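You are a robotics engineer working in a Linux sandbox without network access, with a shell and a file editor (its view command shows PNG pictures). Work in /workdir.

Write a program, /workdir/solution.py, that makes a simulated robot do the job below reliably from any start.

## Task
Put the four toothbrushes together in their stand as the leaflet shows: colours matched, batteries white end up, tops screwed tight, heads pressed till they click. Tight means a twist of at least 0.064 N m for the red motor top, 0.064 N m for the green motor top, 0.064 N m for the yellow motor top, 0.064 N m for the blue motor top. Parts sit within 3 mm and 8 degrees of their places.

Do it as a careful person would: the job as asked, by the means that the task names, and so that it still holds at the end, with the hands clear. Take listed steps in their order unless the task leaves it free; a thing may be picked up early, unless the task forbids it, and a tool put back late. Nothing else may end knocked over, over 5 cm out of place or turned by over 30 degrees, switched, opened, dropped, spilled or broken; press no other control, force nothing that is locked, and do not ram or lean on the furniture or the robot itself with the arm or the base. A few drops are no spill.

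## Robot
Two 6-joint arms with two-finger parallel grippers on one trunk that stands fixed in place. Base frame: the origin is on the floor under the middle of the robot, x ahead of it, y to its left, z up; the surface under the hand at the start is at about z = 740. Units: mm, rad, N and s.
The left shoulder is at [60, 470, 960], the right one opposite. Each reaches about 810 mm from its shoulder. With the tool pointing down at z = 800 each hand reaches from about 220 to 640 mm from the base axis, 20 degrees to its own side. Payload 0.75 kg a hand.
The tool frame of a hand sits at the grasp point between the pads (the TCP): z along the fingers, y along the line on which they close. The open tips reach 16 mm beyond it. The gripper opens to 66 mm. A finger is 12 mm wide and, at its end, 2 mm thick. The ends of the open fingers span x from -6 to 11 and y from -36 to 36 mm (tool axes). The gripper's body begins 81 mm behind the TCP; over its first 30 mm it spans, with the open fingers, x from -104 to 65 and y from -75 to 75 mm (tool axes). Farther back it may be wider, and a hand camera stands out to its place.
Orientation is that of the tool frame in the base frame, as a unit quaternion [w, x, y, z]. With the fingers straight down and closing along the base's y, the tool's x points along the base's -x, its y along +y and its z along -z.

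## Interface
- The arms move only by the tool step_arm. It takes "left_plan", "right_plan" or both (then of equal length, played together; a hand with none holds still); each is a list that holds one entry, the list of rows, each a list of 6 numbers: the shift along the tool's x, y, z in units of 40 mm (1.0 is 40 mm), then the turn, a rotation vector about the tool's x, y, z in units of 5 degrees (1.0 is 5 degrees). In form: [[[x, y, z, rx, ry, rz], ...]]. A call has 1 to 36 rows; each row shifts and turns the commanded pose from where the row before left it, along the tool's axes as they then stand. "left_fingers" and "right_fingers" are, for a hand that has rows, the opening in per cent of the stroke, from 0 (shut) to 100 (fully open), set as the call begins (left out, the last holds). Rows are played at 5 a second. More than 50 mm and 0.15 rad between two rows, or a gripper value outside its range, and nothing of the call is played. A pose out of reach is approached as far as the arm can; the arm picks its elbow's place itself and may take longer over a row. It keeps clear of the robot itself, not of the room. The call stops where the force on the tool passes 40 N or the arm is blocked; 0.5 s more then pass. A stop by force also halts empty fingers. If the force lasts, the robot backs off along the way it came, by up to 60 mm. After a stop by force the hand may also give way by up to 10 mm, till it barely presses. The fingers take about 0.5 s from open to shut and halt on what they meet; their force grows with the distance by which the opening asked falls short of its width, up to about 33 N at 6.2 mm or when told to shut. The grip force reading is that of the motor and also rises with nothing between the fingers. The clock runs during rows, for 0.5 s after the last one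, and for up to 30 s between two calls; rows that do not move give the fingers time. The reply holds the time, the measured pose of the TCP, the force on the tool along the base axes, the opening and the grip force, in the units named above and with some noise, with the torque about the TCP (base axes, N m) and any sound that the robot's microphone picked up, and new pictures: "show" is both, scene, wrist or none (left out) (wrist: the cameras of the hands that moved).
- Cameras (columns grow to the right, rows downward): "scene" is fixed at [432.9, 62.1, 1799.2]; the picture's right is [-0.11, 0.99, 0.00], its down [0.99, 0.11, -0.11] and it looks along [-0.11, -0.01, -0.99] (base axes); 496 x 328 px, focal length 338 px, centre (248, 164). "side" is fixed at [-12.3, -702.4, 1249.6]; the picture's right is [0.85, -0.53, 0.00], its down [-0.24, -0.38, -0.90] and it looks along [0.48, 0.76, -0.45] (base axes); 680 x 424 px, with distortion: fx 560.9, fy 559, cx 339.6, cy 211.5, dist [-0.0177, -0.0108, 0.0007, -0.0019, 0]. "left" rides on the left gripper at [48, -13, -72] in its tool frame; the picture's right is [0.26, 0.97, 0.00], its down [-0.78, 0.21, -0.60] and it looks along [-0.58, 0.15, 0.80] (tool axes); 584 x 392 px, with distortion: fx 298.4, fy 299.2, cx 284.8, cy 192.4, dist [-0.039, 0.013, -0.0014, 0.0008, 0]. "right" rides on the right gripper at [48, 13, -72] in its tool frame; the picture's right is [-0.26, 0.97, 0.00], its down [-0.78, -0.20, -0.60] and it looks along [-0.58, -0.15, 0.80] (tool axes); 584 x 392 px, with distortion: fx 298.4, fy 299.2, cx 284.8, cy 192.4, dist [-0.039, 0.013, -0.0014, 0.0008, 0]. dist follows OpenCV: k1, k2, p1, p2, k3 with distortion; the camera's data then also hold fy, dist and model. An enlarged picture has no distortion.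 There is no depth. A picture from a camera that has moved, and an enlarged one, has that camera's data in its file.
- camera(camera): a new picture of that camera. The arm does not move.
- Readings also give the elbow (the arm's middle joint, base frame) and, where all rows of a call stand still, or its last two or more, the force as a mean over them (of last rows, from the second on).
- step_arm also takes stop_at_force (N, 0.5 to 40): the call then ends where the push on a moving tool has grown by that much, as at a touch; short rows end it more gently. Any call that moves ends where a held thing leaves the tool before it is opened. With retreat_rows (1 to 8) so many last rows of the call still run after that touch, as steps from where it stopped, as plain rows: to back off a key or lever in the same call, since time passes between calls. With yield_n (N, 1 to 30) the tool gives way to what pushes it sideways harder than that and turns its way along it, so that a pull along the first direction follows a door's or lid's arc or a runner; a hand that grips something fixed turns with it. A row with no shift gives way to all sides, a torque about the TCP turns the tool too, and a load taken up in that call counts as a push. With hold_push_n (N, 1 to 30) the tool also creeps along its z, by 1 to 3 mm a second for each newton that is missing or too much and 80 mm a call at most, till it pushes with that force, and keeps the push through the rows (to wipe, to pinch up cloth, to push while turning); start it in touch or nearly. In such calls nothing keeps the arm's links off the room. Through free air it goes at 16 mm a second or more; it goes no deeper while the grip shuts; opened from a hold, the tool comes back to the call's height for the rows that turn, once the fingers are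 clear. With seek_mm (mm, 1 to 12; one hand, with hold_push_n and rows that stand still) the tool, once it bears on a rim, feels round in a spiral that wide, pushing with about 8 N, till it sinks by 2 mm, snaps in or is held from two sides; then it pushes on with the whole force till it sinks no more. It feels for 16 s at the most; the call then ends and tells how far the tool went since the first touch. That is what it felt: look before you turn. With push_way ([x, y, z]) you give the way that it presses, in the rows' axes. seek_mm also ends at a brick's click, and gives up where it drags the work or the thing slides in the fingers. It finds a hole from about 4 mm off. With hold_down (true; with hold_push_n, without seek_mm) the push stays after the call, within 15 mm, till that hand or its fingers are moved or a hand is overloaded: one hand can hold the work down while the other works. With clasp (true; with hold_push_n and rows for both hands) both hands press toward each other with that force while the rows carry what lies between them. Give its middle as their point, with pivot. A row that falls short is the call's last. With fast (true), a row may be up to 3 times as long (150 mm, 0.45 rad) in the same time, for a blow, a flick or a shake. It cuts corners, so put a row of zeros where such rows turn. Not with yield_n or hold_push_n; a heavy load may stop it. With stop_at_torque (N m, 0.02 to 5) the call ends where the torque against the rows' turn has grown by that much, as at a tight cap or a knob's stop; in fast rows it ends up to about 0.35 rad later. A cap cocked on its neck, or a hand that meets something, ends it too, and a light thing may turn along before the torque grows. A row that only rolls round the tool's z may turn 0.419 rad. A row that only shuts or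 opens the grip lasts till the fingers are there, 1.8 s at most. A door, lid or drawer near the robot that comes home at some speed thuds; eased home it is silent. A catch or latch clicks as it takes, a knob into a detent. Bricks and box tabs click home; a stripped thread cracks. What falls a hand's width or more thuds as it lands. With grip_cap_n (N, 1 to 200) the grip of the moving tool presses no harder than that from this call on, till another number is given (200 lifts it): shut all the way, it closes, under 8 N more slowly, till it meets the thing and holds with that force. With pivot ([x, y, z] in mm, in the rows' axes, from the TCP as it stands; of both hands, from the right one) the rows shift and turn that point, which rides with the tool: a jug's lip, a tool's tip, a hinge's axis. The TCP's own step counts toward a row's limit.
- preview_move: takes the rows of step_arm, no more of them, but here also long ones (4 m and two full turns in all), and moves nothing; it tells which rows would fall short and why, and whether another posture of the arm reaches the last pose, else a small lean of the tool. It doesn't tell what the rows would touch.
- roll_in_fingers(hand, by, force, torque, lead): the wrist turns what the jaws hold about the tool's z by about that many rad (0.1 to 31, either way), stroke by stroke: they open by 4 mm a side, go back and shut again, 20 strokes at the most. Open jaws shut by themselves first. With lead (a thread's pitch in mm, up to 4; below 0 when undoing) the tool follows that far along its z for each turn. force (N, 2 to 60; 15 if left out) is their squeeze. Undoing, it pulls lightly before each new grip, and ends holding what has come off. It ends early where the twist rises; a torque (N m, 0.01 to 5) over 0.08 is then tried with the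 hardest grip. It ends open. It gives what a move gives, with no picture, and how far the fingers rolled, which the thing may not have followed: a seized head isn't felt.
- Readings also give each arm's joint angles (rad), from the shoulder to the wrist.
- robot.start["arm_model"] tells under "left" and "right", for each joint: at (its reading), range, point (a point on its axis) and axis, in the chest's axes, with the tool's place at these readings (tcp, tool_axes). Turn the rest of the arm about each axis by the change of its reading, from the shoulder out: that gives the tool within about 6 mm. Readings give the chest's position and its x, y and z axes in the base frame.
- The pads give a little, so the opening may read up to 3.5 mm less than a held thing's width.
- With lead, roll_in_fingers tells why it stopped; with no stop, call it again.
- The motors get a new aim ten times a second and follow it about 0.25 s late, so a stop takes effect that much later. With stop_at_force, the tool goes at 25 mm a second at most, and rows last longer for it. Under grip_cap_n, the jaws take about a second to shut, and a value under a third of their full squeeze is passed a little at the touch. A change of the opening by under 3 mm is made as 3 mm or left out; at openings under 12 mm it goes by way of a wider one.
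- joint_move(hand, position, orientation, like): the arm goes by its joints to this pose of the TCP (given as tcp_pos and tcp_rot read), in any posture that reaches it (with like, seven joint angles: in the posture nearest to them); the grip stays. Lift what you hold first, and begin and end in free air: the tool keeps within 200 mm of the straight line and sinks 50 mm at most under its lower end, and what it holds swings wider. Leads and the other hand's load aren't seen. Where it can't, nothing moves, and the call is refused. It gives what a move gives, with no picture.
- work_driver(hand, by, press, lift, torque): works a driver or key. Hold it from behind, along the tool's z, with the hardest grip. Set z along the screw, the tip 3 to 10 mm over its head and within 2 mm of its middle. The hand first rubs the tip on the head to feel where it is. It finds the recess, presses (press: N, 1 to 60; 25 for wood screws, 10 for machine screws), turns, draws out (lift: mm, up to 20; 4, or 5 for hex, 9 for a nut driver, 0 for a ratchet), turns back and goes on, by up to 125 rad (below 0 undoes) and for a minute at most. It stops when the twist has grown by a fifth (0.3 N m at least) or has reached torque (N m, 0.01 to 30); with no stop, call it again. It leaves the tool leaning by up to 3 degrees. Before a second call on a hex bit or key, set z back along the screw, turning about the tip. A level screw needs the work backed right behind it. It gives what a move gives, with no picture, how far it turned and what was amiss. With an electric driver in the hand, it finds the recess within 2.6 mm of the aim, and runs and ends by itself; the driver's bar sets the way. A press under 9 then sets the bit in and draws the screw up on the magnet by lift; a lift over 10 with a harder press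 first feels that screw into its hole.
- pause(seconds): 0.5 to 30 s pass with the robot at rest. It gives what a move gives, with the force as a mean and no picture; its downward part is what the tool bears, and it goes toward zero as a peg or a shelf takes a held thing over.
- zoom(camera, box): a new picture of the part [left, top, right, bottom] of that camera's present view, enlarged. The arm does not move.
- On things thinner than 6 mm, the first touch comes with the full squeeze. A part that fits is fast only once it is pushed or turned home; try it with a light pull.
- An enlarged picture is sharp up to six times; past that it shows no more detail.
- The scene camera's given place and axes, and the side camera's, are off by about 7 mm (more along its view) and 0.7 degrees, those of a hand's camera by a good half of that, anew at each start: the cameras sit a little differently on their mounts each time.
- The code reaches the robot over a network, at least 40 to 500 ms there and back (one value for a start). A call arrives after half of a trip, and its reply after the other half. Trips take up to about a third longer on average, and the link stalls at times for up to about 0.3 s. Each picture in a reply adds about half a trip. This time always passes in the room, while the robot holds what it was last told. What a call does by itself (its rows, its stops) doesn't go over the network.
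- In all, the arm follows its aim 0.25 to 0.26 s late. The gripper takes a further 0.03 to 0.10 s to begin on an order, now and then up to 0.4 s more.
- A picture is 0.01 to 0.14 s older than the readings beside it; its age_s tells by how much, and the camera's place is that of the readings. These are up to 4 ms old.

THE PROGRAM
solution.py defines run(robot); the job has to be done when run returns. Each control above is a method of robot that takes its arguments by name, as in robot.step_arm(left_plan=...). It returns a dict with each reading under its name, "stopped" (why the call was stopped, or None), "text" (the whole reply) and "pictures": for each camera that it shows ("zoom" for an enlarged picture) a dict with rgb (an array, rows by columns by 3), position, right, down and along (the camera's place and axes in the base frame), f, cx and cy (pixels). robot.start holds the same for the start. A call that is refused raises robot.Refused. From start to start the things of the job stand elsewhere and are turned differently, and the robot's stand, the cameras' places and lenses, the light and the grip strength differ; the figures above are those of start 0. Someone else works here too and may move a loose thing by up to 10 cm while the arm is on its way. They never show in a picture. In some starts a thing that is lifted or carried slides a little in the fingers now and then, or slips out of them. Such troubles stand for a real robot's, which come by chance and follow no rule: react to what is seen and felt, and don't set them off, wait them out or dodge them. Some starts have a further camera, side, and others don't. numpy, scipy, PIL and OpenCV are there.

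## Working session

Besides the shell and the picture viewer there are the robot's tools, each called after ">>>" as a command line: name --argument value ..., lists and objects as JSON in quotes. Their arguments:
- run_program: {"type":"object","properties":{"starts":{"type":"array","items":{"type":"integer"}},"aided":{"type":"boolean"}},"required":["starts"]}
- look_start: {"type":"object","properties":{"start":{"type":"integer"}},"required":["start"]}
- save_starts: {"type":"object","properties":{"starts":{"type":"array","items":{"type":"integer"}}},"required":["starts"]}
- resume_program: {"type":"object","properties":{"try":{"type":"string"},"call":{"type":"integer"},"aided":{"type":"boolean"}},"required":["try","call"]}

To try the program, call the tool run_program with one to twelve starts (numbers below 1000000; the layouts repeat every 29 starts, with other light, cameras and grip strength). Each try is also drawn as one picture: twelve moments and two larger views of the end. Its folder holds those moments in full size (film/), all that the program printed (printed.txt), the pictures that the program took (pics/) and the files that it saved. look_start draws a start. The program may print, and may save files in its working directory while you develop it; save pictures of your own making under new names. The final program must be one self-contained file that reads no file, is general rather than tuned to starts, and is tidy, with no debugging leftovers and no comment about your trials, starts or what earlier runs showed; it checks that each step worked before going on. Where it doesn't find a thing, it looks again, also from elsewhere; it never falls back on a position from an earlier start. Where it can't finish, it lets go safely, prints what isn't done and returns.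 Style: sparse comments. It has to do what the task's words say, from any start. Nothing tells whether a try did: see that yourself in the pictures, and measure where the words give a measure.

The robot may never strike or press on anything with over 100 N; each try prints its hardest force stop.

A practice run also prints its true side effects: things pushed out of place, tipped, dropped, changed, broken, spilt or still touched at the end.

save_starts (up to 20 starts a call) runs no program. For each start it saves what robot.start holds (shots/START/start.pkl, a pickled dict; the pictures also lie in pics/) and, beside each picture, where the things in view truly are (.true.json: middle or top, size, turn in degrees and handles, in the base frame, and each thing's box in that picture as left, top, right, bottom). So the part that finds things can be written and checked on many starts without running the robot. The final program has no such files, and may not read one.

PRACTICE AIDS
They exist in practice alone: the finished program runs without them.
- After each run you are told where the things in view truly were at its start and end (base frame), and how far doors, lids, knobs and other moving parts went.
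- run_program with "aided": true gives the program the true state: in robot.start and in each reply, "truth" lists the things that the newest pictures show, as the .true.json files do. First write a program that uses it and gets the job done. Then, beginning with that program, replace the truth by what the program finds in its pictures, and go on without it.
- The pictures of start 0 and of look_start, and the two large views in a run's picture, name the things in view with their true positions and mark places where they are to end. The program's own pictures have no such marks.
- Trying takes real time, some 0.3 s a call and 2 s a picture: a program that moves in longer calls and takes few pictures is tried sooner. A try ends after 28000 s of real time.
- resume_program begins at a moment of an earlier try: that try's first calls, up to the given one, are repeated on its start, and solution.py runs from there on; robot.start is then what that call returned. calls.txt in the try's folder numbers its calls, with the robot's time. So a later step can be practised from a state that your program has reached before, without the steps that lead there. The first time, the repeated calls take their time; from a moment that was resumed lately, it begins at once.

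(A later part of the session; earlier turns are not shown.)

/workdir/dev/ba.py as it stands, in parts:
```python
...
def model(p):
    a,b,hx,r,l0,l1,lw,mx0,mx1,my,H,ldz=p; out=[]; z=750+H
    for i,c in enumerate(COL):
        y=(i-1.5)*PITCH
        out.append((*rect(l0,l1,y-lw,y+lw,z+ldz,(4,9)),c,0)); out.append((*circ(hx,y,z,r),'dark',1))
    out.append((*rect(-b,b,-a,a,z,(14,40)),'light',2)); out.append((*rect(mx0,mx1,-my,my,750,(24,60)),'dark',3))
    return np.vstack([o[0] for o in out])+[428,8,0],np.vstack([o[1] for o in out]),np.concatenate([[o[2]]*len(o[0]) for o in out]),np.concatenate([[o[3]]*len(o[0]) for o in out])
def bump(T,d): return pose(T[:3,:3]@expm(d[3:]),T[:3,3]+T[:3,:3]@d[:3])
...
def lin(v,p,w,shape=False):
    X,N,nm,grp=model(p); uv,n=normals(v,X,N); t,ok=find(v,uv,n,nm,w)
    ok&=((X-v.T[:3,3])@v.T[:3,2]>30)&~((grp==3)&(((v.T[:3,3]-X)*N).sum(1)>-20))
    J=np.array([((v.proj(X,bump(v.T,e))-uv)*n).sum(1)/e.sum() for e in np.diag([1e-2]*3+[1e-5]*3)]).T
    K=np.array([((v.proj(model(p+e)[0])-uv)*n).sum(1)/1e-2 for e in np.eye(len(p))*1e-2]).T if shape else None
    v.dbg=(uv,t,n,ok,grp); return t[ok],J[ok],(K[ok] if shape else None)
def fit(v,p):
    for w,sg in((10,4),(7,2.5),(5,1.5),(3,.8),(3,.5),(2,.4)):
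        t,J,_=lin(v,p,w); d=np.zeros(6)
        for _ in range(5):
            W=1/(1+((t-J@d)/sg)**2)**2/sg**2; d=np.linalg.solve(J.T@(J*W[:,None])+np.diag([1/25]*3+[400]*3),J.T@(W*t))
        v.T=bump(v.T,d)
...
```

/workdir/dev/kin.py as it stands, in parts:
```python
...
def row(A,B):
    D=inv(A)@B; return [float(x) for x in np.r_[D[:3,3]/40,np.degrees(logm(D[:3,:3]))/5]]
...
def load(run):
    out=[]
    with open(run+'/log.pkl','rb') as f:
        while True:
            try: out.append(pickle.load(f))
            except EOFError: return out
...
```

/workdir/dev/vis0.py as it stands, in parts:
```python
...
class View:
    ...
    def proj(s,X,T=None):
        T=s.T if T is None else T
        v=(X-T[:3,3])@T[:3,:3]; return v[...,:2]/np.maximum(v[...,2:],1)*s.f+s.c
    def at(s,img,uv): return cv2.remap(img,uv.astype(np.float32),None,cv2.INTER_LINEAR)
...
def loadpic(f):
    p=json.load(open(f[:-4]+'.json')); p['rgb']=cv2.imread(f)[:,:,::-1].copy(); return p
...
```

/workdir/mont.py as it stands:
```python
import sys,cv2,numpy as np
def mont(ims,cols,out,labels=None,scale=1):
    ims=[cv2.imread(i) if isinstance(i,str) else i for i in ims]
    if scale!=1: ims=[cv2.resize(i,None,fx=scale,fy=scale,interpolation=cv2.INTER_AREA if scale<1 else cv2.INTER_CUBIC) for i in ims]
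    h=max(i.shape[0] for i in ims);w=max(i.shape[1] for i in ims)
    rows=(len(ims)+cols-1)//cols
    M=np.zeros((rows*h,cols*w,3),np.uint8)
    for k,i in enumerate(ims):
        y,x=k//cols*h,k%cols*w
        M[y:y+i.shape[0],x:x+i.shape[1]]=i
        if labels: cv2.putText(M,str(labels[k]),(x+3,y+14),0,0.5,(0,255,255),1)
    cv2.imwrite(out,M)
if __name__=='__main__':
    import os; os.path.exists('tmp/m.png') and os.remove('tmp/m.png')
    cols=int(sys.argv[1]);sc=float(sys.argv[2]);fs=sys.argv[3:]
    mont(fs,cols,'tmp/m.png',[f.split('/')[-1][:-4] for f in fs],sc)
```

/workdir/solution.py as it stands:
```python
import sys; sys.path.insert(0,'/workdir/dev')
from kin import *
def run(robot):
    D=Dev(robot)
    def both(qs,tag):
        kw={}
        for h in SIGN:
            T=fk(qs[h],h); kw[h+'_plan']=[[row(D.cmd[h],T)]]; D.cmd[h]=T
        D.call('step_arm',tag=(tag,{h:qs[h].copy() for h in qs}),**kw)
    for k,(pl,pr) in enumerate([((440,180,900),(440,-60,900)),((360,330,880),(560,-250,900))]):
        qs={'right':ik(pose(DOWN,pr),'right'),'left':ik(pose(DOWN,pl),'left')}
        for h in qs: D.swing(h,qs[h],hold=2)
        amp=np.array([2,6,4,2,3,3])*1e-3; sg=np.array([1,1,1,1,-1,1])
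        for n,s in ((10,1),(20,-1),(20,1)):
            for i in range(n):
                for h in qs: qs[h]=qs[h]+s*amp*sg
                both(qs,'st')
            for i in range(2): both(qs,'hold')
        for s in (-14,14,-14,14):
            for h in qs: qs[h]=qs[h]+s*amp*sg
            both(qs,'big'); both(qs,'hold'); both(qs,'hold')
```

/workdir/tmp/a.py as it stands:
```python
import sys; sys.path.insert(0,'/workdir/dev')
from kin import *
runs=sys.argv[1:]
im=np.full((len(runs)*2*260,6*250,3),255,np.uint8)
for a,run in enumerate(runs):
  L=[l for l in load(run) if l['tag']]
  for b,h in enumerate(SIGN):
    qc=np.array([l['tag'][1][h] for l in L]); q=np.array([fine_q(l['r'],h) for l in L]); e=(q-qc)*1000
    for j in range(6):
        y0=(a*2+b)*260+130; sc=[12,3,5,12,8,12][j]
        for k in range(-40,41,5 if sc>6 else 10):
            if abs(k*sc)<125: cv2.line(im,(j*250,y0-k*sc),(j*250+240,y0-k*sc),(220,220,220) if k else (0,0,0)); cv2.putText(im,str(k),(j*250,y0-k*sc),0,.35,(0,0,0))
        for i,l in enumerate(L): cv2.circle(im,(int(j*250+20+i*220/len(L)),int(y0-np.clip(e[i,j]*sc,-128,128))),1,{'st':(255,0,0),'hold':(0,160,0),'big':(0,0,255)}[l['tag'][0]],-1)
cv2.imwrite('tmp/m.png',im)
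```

>>> run_program --starts '[0,1]'

```text
start 0: the program crashed; ended at 65 s after 59 calls; force stops 0; side effects: none; picture: runs/007_start0/film.png
truly, at the start (base frame, mm): red brush handle middle [608.0, 299.0, 780.0], turned 82.0 degrees; purple battery middle [399.0, 305.0, 775.0], turned 27.0 degrees; red name ring middle [344.0, 148.0, 754.0], turned -23.0 degrees; green brush handle middle [510.0, 325.0, 790.0], turned -52.0 degrees; purple battery middle [350.0, 21.0, 775.0], turned 140.0 degrees; green name ring middle [347.0, 319.0, 754.0], turned 96.0 degrees; yellow brush handle middle [451.0, -252.0, 790.0], turned 2.0 degrees; purple battery middle [407.0, -212.0, 775.0], turned 81.0 degrees; yellow name ring middle [308.0, -177.0, 754.0], turned 86.0 degrees; blue brush handle middle [589.0, -293.0, 780.0], turned -51.0 degrees; purple battery middle [315.0, 66.0, 775.0], turned -60.0 degrees; blue name ring middle [345.0, -204.0, 754.0], turned 136.0 degrees; red motor top middle [540.0, 276.0, 763.0], turned -84.0 degrees; white brush head middle [513.0, 183.0, 784.0], turned -90.0 degrees; green motor top middle [624.0, 259.0, 753.0], turned 42.0 degrees; white brush head middle [513.0, 243.0, 784.0], turned -90.0 degrees
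truly, at the end (base frame, mm): red brush handle middle [608.0, 299.0, 780.0], turned 82.0 degrees; purple battery middle [399.0, 305.0, 775.0], turned 27.0 degrees; red name ring middle [344.0, 148.0, 754.0], turned -23.0 degrees; green brush handle middle [510.0, 325.0, 790.0], turned -52.0 degrees; purple battery middle [350.0, 21.0, 775.0], turned 140.0 degrees; green name ring middle [347.0, 319.0, 754.0], turned 96.0 degrees; yellow brush handle middle [451.0, -252.0, 790.0], turned 2.0 degrees; purple battery middle [407.0, -212.0, 775.0], turned 81.0 degrees; yellow name ring middle [308.0, -177.0, 754.0], turned 86.0 degrees; blue brush handle middle [589.0, -293.0, 780.0], turned -51.0 degrees; purple battery middle [315.0, 66.0, 775.0], turned -60.0 degrees; blue name ring middle [345.0, -204.0, 754.0], turned 136.0 degrees; red motor top middle [540.0, 276.0, 763.0], turned -84.0 degrees; white brush head middle [513.0, 183.0, 784.0], turned -90.0 degrees; green motor top middle [624.0, 259.0, 753.0], turned 42.0 degrees; white brush head middle [513.0, 243.0, 784.0], turned -90.0 degrees
Traceback (most recent call last):
  File "solution.py", line 21, in run
    both(qs,'big'); both(qs,'hold'); both(qs,'hold')
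    ~~~~^^^^^^^^^^
  File "solution.py", line 9, in both
    D.call('step_arm',tag=(tag,{h:qs[h].copy() for h in qs}),**kw)
    ~~~~~~^^^^^^^^^^^^^^^^^^^^^^^^^^^^^^^^^^^^^^^^^^^^^^^^^^^^^^^^
  File "/workdir/dev/kin.py", line 64, in call
    r=getattr(s.robot,name)(**kw); s.n+=1
Refused: row 1 steps farther than a row can; nothing moved

start 1: the program crashed; ended at 49 s after 59 calls; force stops 0; side effects: none; picture: runs/007_start1/film.png
truly, at the start (base frame, mm): red brush handle middle [498.0, 380.0, 753.0], turned 4.0 degrees; purple battery middle [324.0, 37.0, 747.0], turned 89.0 degrees; red name ring middle [492.0, 204.0, 754.0], turned 158.0 degrees; green brush handle middle [576.0, 293.0, 790.0], turned -52.0 degrees; purple battery middle [346.0, 168.0, 765.0], turned 32.0 degrees; green name ring middle [462.0, 297.0, 754.0], turned 63.0 degrees; yellow brush handle middle [632.0, -300.0, 780.0], turned -44.0 degrees; purple battery middle [389.0, -25.0, 775.0], turned -143.0 degrees; yellow name ring middle [346.0, -60.0, 744.0], turned -91.0 degrees; blue brush handle middle [526.0, -302.0, 790.0], turned 180.0 degrees; purple battery middle [326.0, -202.0, 747.0], turned 92.0 degrees; blue name ring middle [466.0, -201.0, 754.0], turned -90.0 degrees; red motor top middle [635.0, 315.0, 753.0], turned 135.0 degrees; white brush head middle [563.0, 183.0, 784.0], turned -90.0 degrees; green motor top middle [639.0, 258.0, 753.0], turned -59.0 degrees; white brush head middle [563.0, 243.0, 784.0], turned -90.0 degrees
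truly, at the end (base frame, mm): red brush handle middle [498.0, 380.0, 753.0], turned 4.0 degrees; purple battery middle [324.0, 37.0, 747.0], turned 89.0 degrees; red name ring middle [492.0, 204.0, 754.0], turned 158.0 degrees; green brush handle middle [576.0, 293.0, 790.0], turned -52.0 degrees; purple battery middle [346.0, 168.0, 765.0], turned 32.0 degrees; green name ring middle [462.0, 297.0, 754.0], turned 63.0 degrees; yellow brush handle middle [632.0, -300.0, 780.0], turned -44.0 degrees; purple battery middle [389.0, -25.0, 775.0], turned -143.0 degrees; yellow name ring middle [346.0, -60.0, 744.0], turned -91.0 degrees; blue brush handle middle [526.0, -302.0, 790.0], turned 180.0 degrees; purple battery middle [326.0, -202.0, 747.0], turned 92.0 degrees; blue name ring middle [466.0, -201.0, 754.0], turned -90.0 degrees; red motor top middle [635.0, 315.0, 753.0], turned 135.0 degrees; white brush head middle [563.0, 183.0, 784.0], turned -90.0 degrees; green motor top middle [639.0, 258.0, 753.0], turned -59.0 degrees; white brush head middle [563.0, 243.0, 784.0], turned -90.0 degrees
Traceback (most recent call last):
  File "solution.py", line 21, in run
    both(qs,'big'); both(qs,'hold'); both(qs,'hold')
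    ~~~~^^^^^^^^^^
  File "solution.py", line 9, in both
    D.call('step_arm',tag=(tag,{h:qs[h].copy() for h in qs}),**kw)
    ~~~~~~^^^^^^^^^^^^^^^^^^^^^^^^^^^^^^^^^^^^^^^^^^^^^^^^^^^^^^^^
  File "/workdir/dev/kin.py", line 64, in call
    r=getattr(s.robot,name)(**kw); s.n+=1
Refused: row 1 steps farther than a row can; nothing moved
```

```bash
cd /workdir; rm tmp/m.png; python3 tmp/a.py runs/007_start0 runs/007_start1
```

```text
(no output)
```

View /workdir/tmp/m.png

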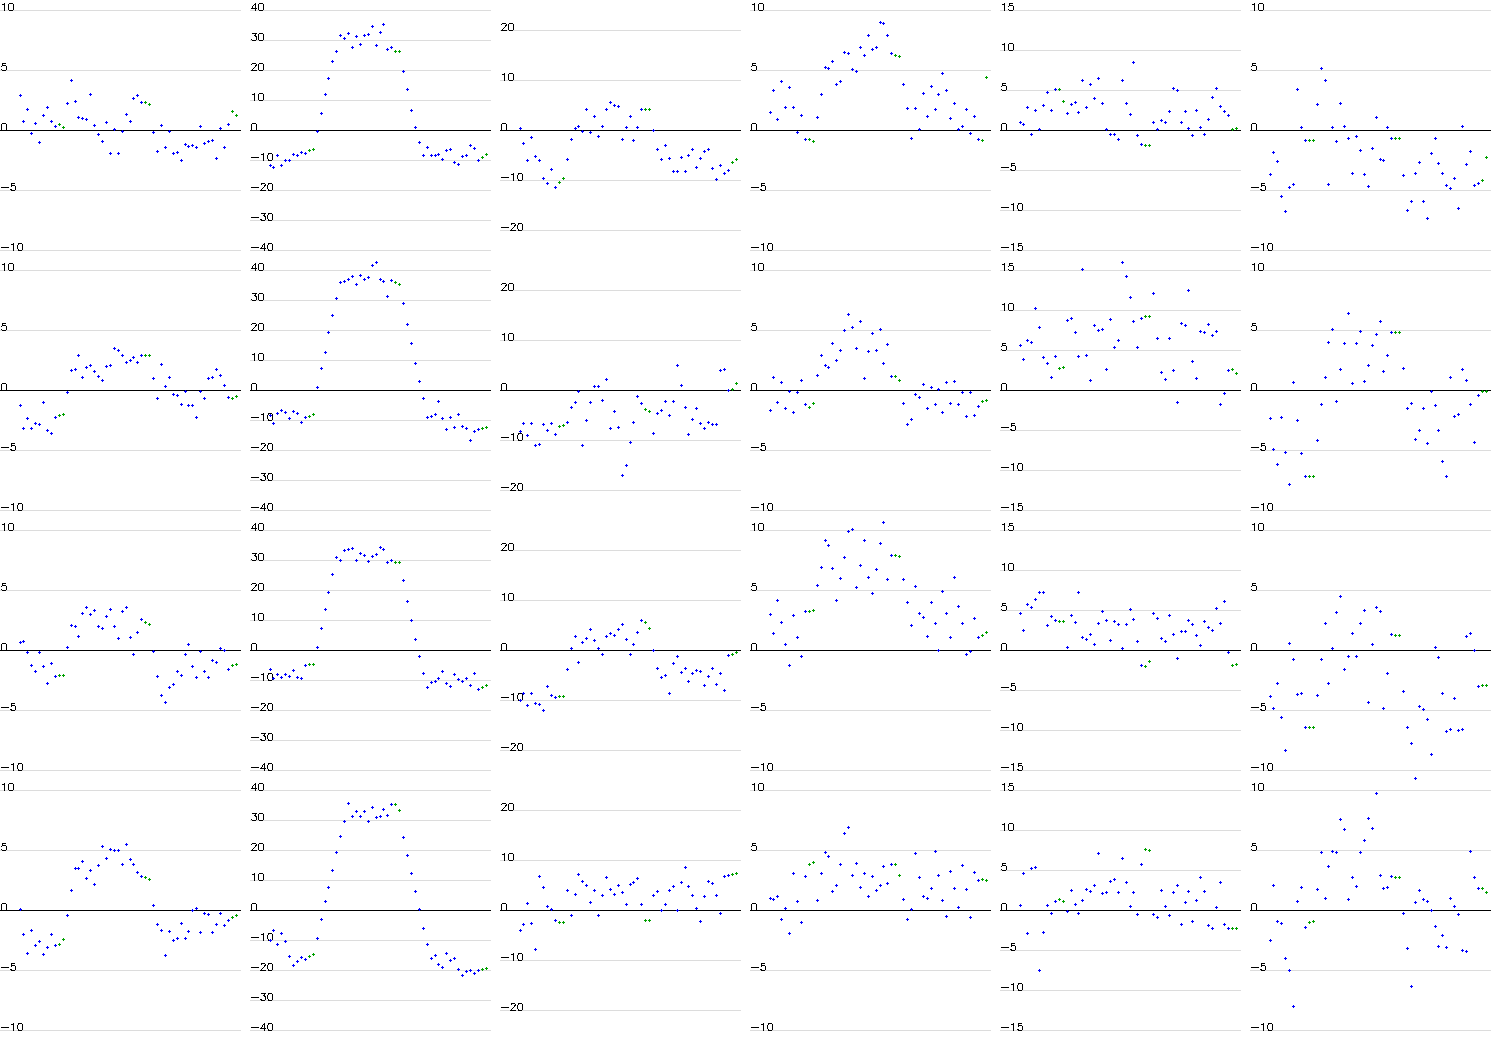

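```bash
cd /workdir
cat > tmp/a.py <<'E'
import json,glob,cv2,numpy as np
np.set_printoptions(precision=2,suppress=True)
S={};G=[]
for f in glob.glob('shots/*/pics/*.true.json'):
    im=cv2.imread(f.replace('.true.json','.png')); hsv=cv2.cvtColor(im.astype(np.float32)/255,cv2.COLOR_BGR2HSV)
    for t in json.load(open(f))['things']:
        if 'box' in t and ('handle' in t['name'] or 'battery' in t['name']):
            l,tp,r,b=t['box']
            if min(r-l,b-tp)<14: continue
            p=hsv[(tp+b)//2-1:(tp+b)//2+2,(l+r)//2-1:(l+r)//2+2].reshape(-1,3)
            if len(p)==9 and np.median(p[:,1])>.4: 
                m=np.median(p,0); m[0]=(m[0]+60)%360-60 if 'red' in t['name'] else m[0]
                S.setdefault(t['name'].split()[0],[]).append(m)
    if 'scene' in f:
        w=(hsv[...,0]>15)&(hsv[...,0]<45)&(hsv[...,1]>.35); S.setdefault('wood',[]).append(np.median(hsv[w],0))
    if 'side' in f:
        w=(hsv[...,0]>15)&(hsv[...,0]<45)&(hsv[...,1]>.35); S.setdefault('woodside',[]).append(np.median(hsv[w],0))
    if 'right' in f or 'left' in f:
        w=(hsv[...,0]>15)&(hsv[...,0]<45)&(hsv[...,1]>.35)&(hsv[...,2]>.2); S.setdefault('woodhand',[]).append(np.median(hsv[w],0))
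        S.setdefault('finger',[]).append(np.median(hsv[300:330,120:150].reshape(-1,3),0) if 'right' in f else np.median(hsv[300:330,420:440].reshape(-1,3),0))
for k,v in S.items():
    v=np.array(v); print(k,len(v),*[np.percentile(v[:,i],[2,10,50,90,98]) for i in range(3)])
E
python3 tmp/a.py; cat > tmp/b.py <<'E'
import sys; sys.path.insert(0,'/workdir/dev')
from ba import *
p=np.array([125,40,8,13.6,-34,-18,20,-120,120,325,36,.5])
for run,h in(('runs/006_start0','left'),('runs/006_start29','right')):
    D=[d for d in pickle.load(open('tmp/cal.pkl','rb')) if d['h']==h]; fs=sorted(glob.glob(f'{run}/pics/*_{h}.png'))[1:]; o=[]
    for d,f in list(zip(D,fs))[:12]:
        v=View(loadpic(f)); v.T=d['T']; X=np.array([[[428+30,8+y,787.6] for y in np.linspace(-110,110,12)]]); c=v.at(v.img,v.proj(X))[0]; o.append(np.median(c[c.min(1)>50],0).round().astype(int).tolist())
    print(o)
E
python3 tmp/b.py
```

```text
woodside 29 [28.51 30.   31.94 33.43 34.49] [0.46 0.47 0.52 0.54 0.57] [0.38 0.44 0.52 0.61 0.66]
wood 29 [26.96 28.99 31.53 33.54 34.1 ] [0.45 0.47 0.5  0.52 0.54] [0.42 0.47 0.53 0.58 0.63]
yellow 59 [37.   40.   42.33 44.23 45.6 ] [0.64 0.8  0.9  0.92 0.93] [0.29 0.35 0.45 0.65 0.77]
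blue 57 [221.06 222.55 224.21 228.85 230.95] [0.45 0.53 0.64 0.7  0.71] [0.2  0.24 0.35 0.49 0.56]
purple 56 [256.69 259.83 267.32 283.85 289.18] [0.4  0.43 0.47 0.5  0.52] [0.18 0.21 0.35 0.48 0.58]
woodhand 58 [28.21 29.48 31.43 34.02 35.44] [0.42 0.44 0.49 0.53 0.56] [0.44 0.47 0.53 0.59 0.65]
finger 58 [ 20.    20.    33.81 120.   240.  ] [0.04 0.05 0.13 0.23 0.29] [0.06 0.07 0.09 0.12 0.13]
red 42 [2.15 2.58 3.95 5.45 6.74] [0.58 0.7  0.79 0.83 0.86] [0.22 0.36 0.48 0.58 0.64]
green 46 [106.63 113.94 124.44 130.65 134.43] [0.43 0.47 0.55 0.59 0.63] [0.2  0.27 0.36 0.44 0.54]
[[142, 137, 126], [120, 114, 102], [128, 121, 108], [127, 122, 111], [130, 125, 113], [143, 138, 126], [131, 126, 115], [126, 121, 110], [136, 130, 119], [140, 136, 124], [109, 103, 92], [132, 127, 116]]
[[106, 105, 102], [135, 132, 130], [119, 116, 116], [101, 99, 98], [100, 97, 95], [101, 98, 96], [105, 104, 103], [119, 117, 115], [126, 124, 123], [129, 126, 125], [119, 117, 115], [104, 102, 101]]
```

```bash
cd /workdir; mkdir -p src; cat > src/10_geometry.py <<'E'
"""Assemble four toothbrushes in their stand with two soft arms and their cameras.

The stand serves as the calibration target for arms and cameras. Parts are found by colour and
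measured by fitting their outlines. Lengths are in mm; poses are 4x4 matrices in the base frame.
"""
import cv2
import numpy as np
from scipy.spatial.transform import Rotation

cv2.setNumThreads(1)
EX, EY, UP = np.eye(3)
DEG = np.pi / 180


class Trouble(Exception):
    """A step did not work out."""


# ---------------------------------------------------------------- geometry

def rot_x(a):
    c, s = np.cos(a), np.sin(a)
    return np.array([[1, 0, 0], [0, c, -s], [0, s, c]])


def rot_y(a):
    c, s = np.cos(a), np.sin(a)
    return np.array([[c, 0, s], [0, 1, 0], [-s, 0, c]])


def rot_z(a):
    c, s = np.cos(a), np.sin(a)
    return np.array([[c, -s, 0], [s, c, 0], [0, 0, 1]])


def exp_rot(v):
    return cv2.Rodrigues(np.array(v, float))[0]


def log_rot(R):
    return Rotation.from_matrix(R).as_rotvec()


def norm(v):
    return np.linalg.norm(v, axis=-1)


def unit(v):
    v = np.asarray(v, float)
    return v / (norm(v)[..., None] + 1e-12)


def dot(a, b):
    return (a * b).sum(-1)


def pose(R=np.eye(3), p=(0, 0, 0)):
    T = np.eye(4)
    T[:3, :3], T[:3, 3] = R, p
    return T


def inv(T):
    return pose(T[:3, :3].T, -T[:3, :3].T @ T[:3, 3])


def apply(T, X):
    return np.asarray(X) @ T[:3, :3].T + T[:3, 3]


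def shifted(T, d):
    return pose(T[:3, :3], T[:3, 3] + d)


def twisted(T, d, about):
    """T shifted by d[:3] and turned by d[3:] about a point, in base axes."""
    R = exp_rot(d[3:])
    return pose(R @ T[:3, :3], about + d[:3] + R @ (T[:3, 3] - about))


def twist(A, B, about):
    """The motion about a point that takes A to B; the inverse of twisted."""
    return np.r_[apply(B @ inv(A), about) - about, log_rot(B[:3, :3] @ A[:3, :3].T)]


def turn_onto(a, b):
    """The smallest rotation that takes direction a to direction b."""
    axis = np.cross(a, b)
    if norm(axis) < 1e-9:
        axis = np.cross(a, [0.6, 0.64, 0.48])
    return exp_rot(unit(axis) * np.arccos(np.clip(a @ b, -1, 1)))


def angle(a, b):
    return np.arccos(np.clip(unit(a) @ unit(b), -1, 1))


def certainty(sigmas, axes=np.eye(3)):
    """Information matrix of a pose with these spreads (mm, degrees) along and about the axes."""
    B = np.kron(np.eye(2), axes)
    return B @ np.diag(np.multiply(sigmas, [1, 1, 1, DEG, DEG, DEG]) ** -2.0) @ B.T


def ramp(x, lo, hi):
    return np.clip((x - lo) / (hi - lo), 0, 1)
E
cat > src/20_vision.py <<'E'


# ---------------------------------------------------------------- pictures

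# hue, half width of the hue band, least saturation
HUES = {'red': (2, 14, 0.53), 'green': (132, 28, 0.36), 'blue': (222, 17, 0.42),
        'yellow': (47, 10, 0.6), 'purple': (270, 26, 0.3), 'cyan': (196, 22, 0.2)}


class View:
    """An undistorted picture, the pose of its camera and maps of the colours in it."""

    def __init__(self, picture, gains):
        rgb = picture['rgb']
        self.f = picture['f']
        self.centre = np.array([picture['cx'], picture['cy']]) - 0.5
        self.size = np.array(rgb.shape[1::-1])
        if 'dist' in picture:
            ideal = np.array([[self.f, 0, self.centre[0]], [0, self.f, self.centre[1]], [0, 0, 1]])
            real = ideal.copy()
            real[1, 1] = picture['fy']
            grid = cv2.initUndistortRectifyMap(real, np.array(picture['dist'], float), None, ideal,
                                               rgb.shape[1::-1], cv2.CV_32FC1)
            rgb = cv2.remap(rgb, *grid, cv2.INTER_CUBIC, borderMode=cv2.BORDER_REPLICATE)
        self.rgb = cv2.GaussianBlur(rgb.astype(np.float32), (0, 0), 0.7) * np.float32(gains / 255)
        self.T = camera_pose(picture)
        self.hidden = np.zeros(rgb.shape[:2], np.uint8)
        self.maps = {}

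    @property
    def eye(self):
        return self.T[:3, 3]

    def map(self, name):
        if name not in self.maps:
            hue, sat, val = cv2.split(cv2.cvtColor(self.rgb, cv2.COLOR_RGB2HSV))
            if name in ('light', 'dark'):
                m = np.log(val + 0.05) * (1 if name == 'light' else -1)
            elif name == 'white':
                m = ramp(sat, 0.24, 0.14) * ramp(val, 0.18, 0.28)
            else:
                middle, width, least = HUES[name]
                off = np.abs((hue - middle + 180) % 360 - 180)
                m = (ramp(off, width + 2.5, width - 2.5) * ramp(sat, least - 0.07, least + 0.07)
                     * ramp(val, 0.11, 0.16))
            self.maps[name] = m.astype(np.float32)
        return self.maps[name]

    def depth(self, X):
        return (X - self.eye) @ self.T[:3, 2]

    def project(self, X):
        v = (X - self.eye) @ self.T[:3, :3]
        return np.clip(v[..., :2] / np.maximum(v[..., 2:], 1) * self.f + self.centre, -9999, 9999)

    def cast(self, uv, z):
        """The points at height z that these pixels show."""
        ray = np.insert((np.asarray(uv) - self.centre) / self.f, 2, 1, -1) @ self.T[:3, :3].T
        return self.eye + ray * (z - self.eye[2]) / np.minimum(ray[..., 2:], -1e-3)

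    def shows(self, uv, margin=3):
        x, y = np.moveaxis(np.clip(uv + 0.5, 0, self.size - 1).astype(int), -1, 0)
        return ((uv > margin) & (uv < self.size - 1 - margin)).all(-1) & (self.hidden[y, x] == 0)

    def at(self, image, uv):
        x, y = np.moveaxis(np.clip(uv + 0.5, 0, self.size - 1).astype(int), -1, 0)
        return image[y, x]

    def paint(self, mask, X, grow=0):
        """Fill the convex outline of the points X in a mask."""
        X = X[self.depth(X) > 4]
        if len(X) > 2:
            hull = cv2.convexHull(np.round(self.project(X) * 8).astype(np.int32))
            cv2.fillConvexPoly(mask, hull, 1, shift=3)
            if grow:
                cv2.polylines(mask, [hull], True, 1, int(2 * grow + 1), shift=3)


def camera_pose(picture):
    U, _, V = np.linalg.svd(np.array([picture['right'], picture['down'], picture['along']]).T)
    return pose(U @ V, picture['position'])


def sample(image, uv):
    return cv2.remap(image, uv.astype(np.float32), None, cv2.INTER_LINEAR,
                     borderMode=cv2.BORDER_REPLICATE)


class Edges:
    """Points on a model's edges: place, direction of the edge, the way out, the map inside."""

    def __init__(self, pieces):
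        pieces = [(X, t, out, np.full(len(X), name, 'U8')) for X, t, out, name in pieces]
        self.X, self.along, self.out, self.name = (
            np.concatenate([np.broadcast_to(p[k], p[0].shape) if k < 3 else p[k] for p in pieces])
            for k in range(4))

    def keep(self, chosen):
        self.X, self.along = self.X[chosen], self.along[chosen]
        self.out, self.name = self.out[chosen], self.name[chosen]
        return self

    def normals(self, eye):
        m = unit(np.cross(self.along, self.X - eye))
        return m * np.where(dot(m, self.out) < 0, -1, 1)[:, None]

    def search(self, view, reach, about):
        """Seek each edge within reach pixels. Gives the offsets of those that were found, their
        change with a twist of the model, and the number that should have been seen."""
        self.keep(view.shows(view.project(self.X), 4) & (view.depth(self.X) > 20))
        if not len(self.X):
            return np.zeros(0), np.zeros((0, 6)), 0
        uv, m = view.project(self.X), self.normals(view.eye)
        n = m @ view.T[:3, :2]
        scale = view.f / view.depth(self.X) / norm(n)
        n = unit(n)
        t = np.arange(-int(reach) - 3, int(reach) + 4.0)
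        lines = uv[:, None] + t[:, None] * n[:, None]
        F = np.zeros(lines.shape[:2], np.float32)
        for name in set(self.name):
            F[self.name == name] = sample(view.map(name), lines[self.name == name])
        step = (F[:, 2:-4] - F[:, 4:-2] + 0.6 * (F[:, 1:-5] - F[:, 5:-1])) / 1.6
        best = np.argmax(step * np.exp(-0.5 * (t[3:-3] / reach) ** 2), 1)
        offset = t[3:-3][best]
        for _ in range(2):
            across = offset[:, None] + np.arange(-2.5, 2.6, 0.5)
            C = sample(view.rgb, uv[:, None] + across[..., None] * n[:, None])
            inner, outer = C[:, :1], C[:, -1:]
            share = dot(C - outer, inner - outer) / (dot(inner - outer, inner - outer) + 1e-9)
            offset = offset + np.clip(np.clip(share, 0, 1).sum(1) / 2 - 2.75, -1, 1)
        found = (step.max(1) > 0.15) & view.shows(uv + offset[:, None] * n, 4)
        J = np.c_[m, np.cross(self.X - about, m)] * scale[:, None]
        return offset[found], J[found], len(uv)


def circle(centre, radius, axes=np.eye(3), count=24):
    a = (np.arange(count) + 0.5) * 2 * np.pi / count
    out = np.outer(np.cos(a), axes[:, 0]) + np.outer(np.sin(a), axes[:, 1])
    return centre + radius * out, np.cross(axes[:, 2], out), out


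def rectangle(T, x0, x1, y0, y1, z, spacing):
    sides = []
    corners = np.array([[x0, y0, z], [x1, y0, z], [x1, y1, z], [x0, y1, z]], float)
    for a, b in zip(corners, np.roll(corners, -1, 0)):
        t = np.linspace(0, 1, int(norm(b - a) / spacing) + 3)[1:-1, None]
        along = unit(b - a)
        sides.append((apply(T, a + t * (b - a)), T[:3, :3] @ along, T[:3, :3] @ np.cross(along, UP)))
    return sides


def robust(offset, spread):
    return (1 + (offset / spread) ** 2) ** -2.0
E
cat > src/30_parts.py <<'E'


# ---------------------------------------------------------------- parts

class Solid:
    """A body of revolution about z: rows of height, radius and the colour up to the next row."""

    def __init__(self, rows, T=np.eye(4), bore=None):
        self.s, self.r = np.array([row[:2] for row in rows], float).T
        self.colours = [row[2] for row in rows[:-1]]
        self.T, self.bore = T, bore

    def distance(self, T, X):
        """Roughly the signed distance from the surface, where T is the pose of the whole part."""
        L = apply(inv(T @ self.T), X)
        s, r = L[..., 2], np.hypot(L[..., 0], L[..., 1])
        d = np.inf
        for s0, s1, r0, r1 in zip(self.s, self.s[1:], self.r, self.r[1:]):
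            if s1 > s0:
                a, b = r - np.interp(s, (s0, s1), (r0, r1)), np.maximum(s0 - s, s - s1)
                d = np.minimum(d, np.hypot(np.maximum(a, 0), np.maximum(b, 0))
                               + np.minimum(np.maximum(a, b), 0))
        return d

    def slices(self, T):
        T = T @ self.T
        rims = [circle(apply(T, [0, 0, s]), r, T[:3, :3], 16)[0] for s, r in zip(self.s, self.r)]
        return [(np.vstack(rims[k:k + 2]), c) for k, c in enumerate(self.colours)]

    def outline(self, T, eye, colour, spacing):
        """The edges that are seen from the eye: outer outline, borders of colours, bore."""
        T = T @ self.T
        p, a = T[:3, 3], T[:3, 2]
        h = (eye - p) @ a
        e1 = unit(eye - p - h * a + 1e-6)
        e2, rho = np.cross(a, e1), (eye - p) @ e1
        axes = np.c_[e1, e2, a]
        names = [colour if c == 'own' else c for c in self.colours]
        normals = unit(np.c_[np.diff(self.s), -np.diff(self.r)])
        normals = np.vstack([[0, -1], normals, [0, 1]])
        names = [names[0]] + names + [names[-1]]
        outer, inner = [], []
        for k, (s, r) in enumerate(zip(self.s, self.r)):
            X, along, out = circle(p + s * a, r, axes, int(2 * np.pi * r / spacing) + 6)
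            (r0, s0), (r1, s1) = normals[k:k + 2]
            below = r0 * (rho * out @ e1 - r) + s0 * (h - s) > 0
            above = r1 * (rho * out @ e1 - r) + s1 * (h - s) > 0
            way = out * (r0 + r1) + a * (s0 + s1)
            for shown, name in ((below & ~above, names[k]), (above & ~below, names[k + 1])):
                outer.append((X[shown], along[shown], way[shown], name))
            for name, other, sign in ((names[k], names[k + 1], 1), (names[k + 1], names[k], -1)):
                if name in HUES and other == 'light':
                    front = dot(out, unit(eye - X)) > 0.15
                    inner.append((X[front], along[front], sign * a, name))
            if k + 1 < len(self.s) and r1 > 0.5:
                t = np.linspace(0, 1, int((self.s[k + 1] - s) / spacing) + 3)[1:-1, None]
                ss, rr = s + t * (self.s[k + 1] - s), r + t * (self.r[k + 1] - r)
                c = (r - s1 * (h - s) / r1) / rho
                for sign in (1, -1) if abs(c) < 1 else ():
                    out = c * e1 + sign * np.sqrt(1 - c * c) * e2
                    outer.append((p + ss * a + rr * out, r1 * a - s1 * out, r1 * out + s1 * a,
                                  names[k + 1]))
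        for s, r, sign in self.bore or ():
            if sign * (h - s) > 0.3 * rho:
                inner.append((*circle(p + s * a, r, axes, 16), 'dark'))
        return outer, inner


DISC = pose(rot_y(-np.pi / 2), (0, 0, 62.5))
SHAPES = {
    'handle': [Solid([(0, 13, 'own'), (69, 13, 'own'), (69, 10, 'own'), (80, 10)])],
    'battery': [Solid([(0, 7, 'own'), (41, 7, 'light'), (49, 7)])],
    'top': [Solid([(0, 13, 'own'), (2.5, 13, 'light'), (13, 13, 'own'), (35, 13, 'own'),
                   (55, 9, 'own'), (55, 2, ''), (80, 2)])],
    'ring': [Solid([(0, 8.5, 'own'), (8.5, 8.5)], bore=[(0, 2.5, -1), (8.5, 2.5, 1)])],
    'head': [Solid([(0, 6.3, 'light'), (14, 6.8, 'light'), (30, 5, 'light'), (44, 3.3, 'light'),
                    (57, 3.4)]),
             Solid([(-4, 6.5, 'light'), (3, 6.5, 'cyan'), (10, 6)], DISC)]}
LENGTH = {'handle': 80, 'battery': 50, 'top': 80, 'ring': 8.5, 'head': 69}


class Part:
    """A loose part. Its z runs from its foot upward as assembled; bristles point along -x."""

    def __init__(self, kind, colour, T):
        self.kind, self.colour, self.T = kind, colour, T
        self.solids, self.length = SHAPES[kind], LENGTH[kind]

    def __str__(self):
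        return self.kind if self.kind in ('battery', 'head') else f'{self.colour} {self.kind}'

    @property
    def axis(self):
        return self.T[:3, 2]

    @property
    def middle(self):
        return self.point(self.length / 2)

    def point(self, s):
        return self.T[:3, 3] + s * self.T[:3, 2]

    def distance(self, X):
        return np.min([solid.distance(self.T, X) for solid in self.solids], 0)

    def paint(self, view, mask, grow=0, only=None):
        for solid in self.solids:
            for X, colour in solid.slices(self.T):
                if only is None or colour in only:
                    view.paint(mask, X, grow)
        return mask

    def edges(self, view):
        spacing = max(1.2, 3 * view.depth(self.middle) / view.f)
        outlines = [s.outline(self.T, view.eye, self.colour, spacing) for s in self.solids]
        outer = [piece for o in outlines for piece in o[0]]
        edges = Edges(outer + [piece for o in outlines for piece in o[1]])
        beside = edges.X + 0.4 * edges.normals(view.eye)
        ray = unit(beside - view.eye)
        run = np.linspace(-1, 1, 41) * np.abs(np.linspace(-1, 1, 41)) * self.length
        hit = self.distance(beside[:, None] + run[:, None] * ray[:, None]) < 0
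        is_outer = np.arange(len(beside)) < sum(len(piece[0]) for piece in outer)
        covered = np.where(is_outer, hit.any(1), hit[:, run < -3].any(1))
        return edges.keep(~covered & (edges.name != ''))


def fit_part(part, views, prior, reaches=(4, 2.5, 1.5, 0.8, 0.5), others=()):
    """Move a part onto its outlines in the views; prior is the information about its present pose.
    Gives the share of its edges that were seen in their place."""
    start, masks = part.T, []
    for view in views:
        mask = np.zeros_like(view.hidden)
        for other in others:
            nearer = view.depth(other.middle) < view.depth(part.middle)
            if other is not part and (nearer or other.colour == part.colour):
                other.paint(view, mask, 2)
        masks.append(mask)
    share = 0
    for reach in reaches:
        about = part.middle
        H, g = prior.copy(), prior @ twist(part.T, start, about)
        agree = expected = 0
        for view, mask in zip(views, masks):
            if view.depth(about) < 25:
                continue
            pixels = np.clip(reach * view.f / view.depth(about), 2, 40)
            edges = part.edges(view)
            edges.keep(view.at(mask, view.project(edges.X)) == 0)
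            offset, J, count = edges.search(view, pixels, about)
            weight = robust(offset, pixels / 2) * 2
            Hv, gv = J.T @ (J * weight[:, None]), J.T @ (weight * offset)
            if len(views) > 1:
                slack = Hv[:, :3] @ np.linalg.inv(Hv[:3, :3] + np.eye(3) / 0.3 ** 2)
                Hv, gv = Hv - slack @ Hv[:3], gv - slack @ gv[:3]
            H, g = H + Hv, g + gv
            agree += (np.abs(offset) < max(1.2, 0.5 * view.f / view.depth(about))).sum()
            expected += count
        part.T = twisted(part.T, np.linalg.solve(H, g), about)
        share = agree / (expected + 6)
    return share
E
cat > build.py <<'E'
import glob,sys
src=''.join(open(f).read() for f in sorted(glob.glob('/workdir/src/*.py')))
open('/workdir/dev/sol.py','w').write(src)
if len(sys.argv)>1:
    extra=''.join('\n'+open('/workdir/dev/'+a).read() for a in sys.argv[1:] if a!='final')
    open('/workdir/solution.py','w').write(src+extra)
E
cat > dev/util.py <<'E'
import sys,json,glob,pickle,os; sys.path.insert(0,'/workdir'); sys.path.insert(0,'/workdir/dev')
from sol import *
import sol
from mont import mont
np.set_printoptions(precision=2,suppress=True,linewidth=170)
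def loadpic(f):
    p=json.load(open(f[:-4]+'.json')); p['rgb']=cv2.imread(f)[:,:,::-1].copy(); return p
def canvas(v,k=1): return cv2.resize(np.clip(v.rgb[:,:,::-1]*255,0,255).astype(np.uint8),None,fx=k,fy=k,interpolation=cv2.INTER_CUBIC)
def dots(im,v,X,col=(255,0,255),k=1):
    for u in v.project(X[v.depth(X)>5]): cv2.circle(im,tuple(np.round(((u+.5)*k-.5)*8).astype(int)),5,col,-1,cv2.LINE_AA,3)
    return im
def load(run):
    out=[]
    with open(run+'/log.pkl','rb') as f:
        while True:
            try: out.append(pickle.load(f))
            except (EOFError,pickle.UnpicklingError): return out
E
python3 build.py; cat > tmp/a.py <<'E'
import sys; sys.path.insert(0,'/workdir/dev')
from util import *
import ba,vis0
P='runs/006_start58/pics/'
p=np.array([125,40,8,13.6,-34,-18,20,-120,120,325,35.5,.5])
v0=vis0.View(loadpic(P+'011_zoom.png')); v0.T[:3,3]+=[3,0,0]
X=ba.model(p)[0]
# coarse by labels
import itertools
def co(v):
    pts={c:np.array([[428-26+dx,8+(i-1.5)*62+dy,786] for dx in(-5,5) for dy in(-15,0,15)]) for i,c in enumerate(ba.COL)}
    g=np.arange(-90,91,2.); G=np.stack(np.meshgrid(g,g),-1).reshape(-1,1,2)
    sc=sum(v.at(cv2.GaussianBlur(v.map(c),(0,0),3),v.proj(X)[None]+G).sum(1) for c,X in pts.items()); d=G[sc.argmax(),0]/v.f
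    v.T=ba.bump(v.T,np.array([0,0,0,d[1],-d[0],0]))
co(v0); ba.fit(v0,p); ba.fit(v0,p); t,_,_=ba.lin(v0,p,3); print(np.median(abs(t)),v0.T[:3,3]-v0.T0[:3,3])
Ts=shifted(v0.T,[-3,0,0]); pickle.dump(Ts,open('tmp/side58.pkl','wb'))
V=[]
for n in(11,12,14,15,16):
    v=View(loadpic(P+f'0{n}_zoom.png'),np.ones(3)); v.T=Ts; V.append(v)
def lying(c,yaw): 
    a=rot_z((yaw-90)*DEG)@-EY; a=rot_z(yaw*DEG)@EX; return pose(turn_onto(UP,a),np.array(c)-40*a)
parts=[Part('handle','yellow',pose(p=(451,-252,750))),Part('battery','purple',pose(p=(407,-212,750))),Part('ring','blue',pose(p=(345,-204,750))),Part('ring','yellow',pose(p=(308,-177,750))),
 Part('head','cyan',pose(p=(515,-227,750))),Part('head','cyan',pose(p=(515,-167,750))),Part('top','blue',lying((478,-167,763),26)),Part('top','yellow',lying((538,-266,753),48)),Part('battery','purple',pose(p=(350,21,750)))]
for q in parts:
    s=fit_part(q,V,certainty([1,1,1,.1,.1,3]),others=parts); print(q,q.middle,round(s,2))
ims=[]
for v in V[:4]:
    im=canvas(v)
    for q in parts: dots(im,v,q.edges(v).X)
    ims.append(im)
dots(ims[0],V[0],np.vstack([r[0] for r in rectangle(pose(p=(425,8,0)),-40,40,-125,125,750,4)]),(0,255,0))
mont(ims,2,'tmp/m.png')
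E
rm tmp/m.png; python3 tmp/a.py
```

```text
0.20270800590515137 [ -1.42   4.18 -12.82]
yellow handle [ 456.97 -236.64  783.04] 0.88
battery [ 406.85 -213.12  774.89] 0.82
blue ring [ 346.56 -202.92  752.91] 0.84
yellow ring [ 309.96 -176.26  752.44] 0.8
head [ 513.96 -225.8   784.51] 0.38
head [ 514.63 -165.88  785.52] 0.39
blue top [ 477.41 -168.37  764.83] 0.66
yellow top [ 538.05 -265.89  753.16] 0.04
battery [351.06  21.42 773.56] 0.73
```

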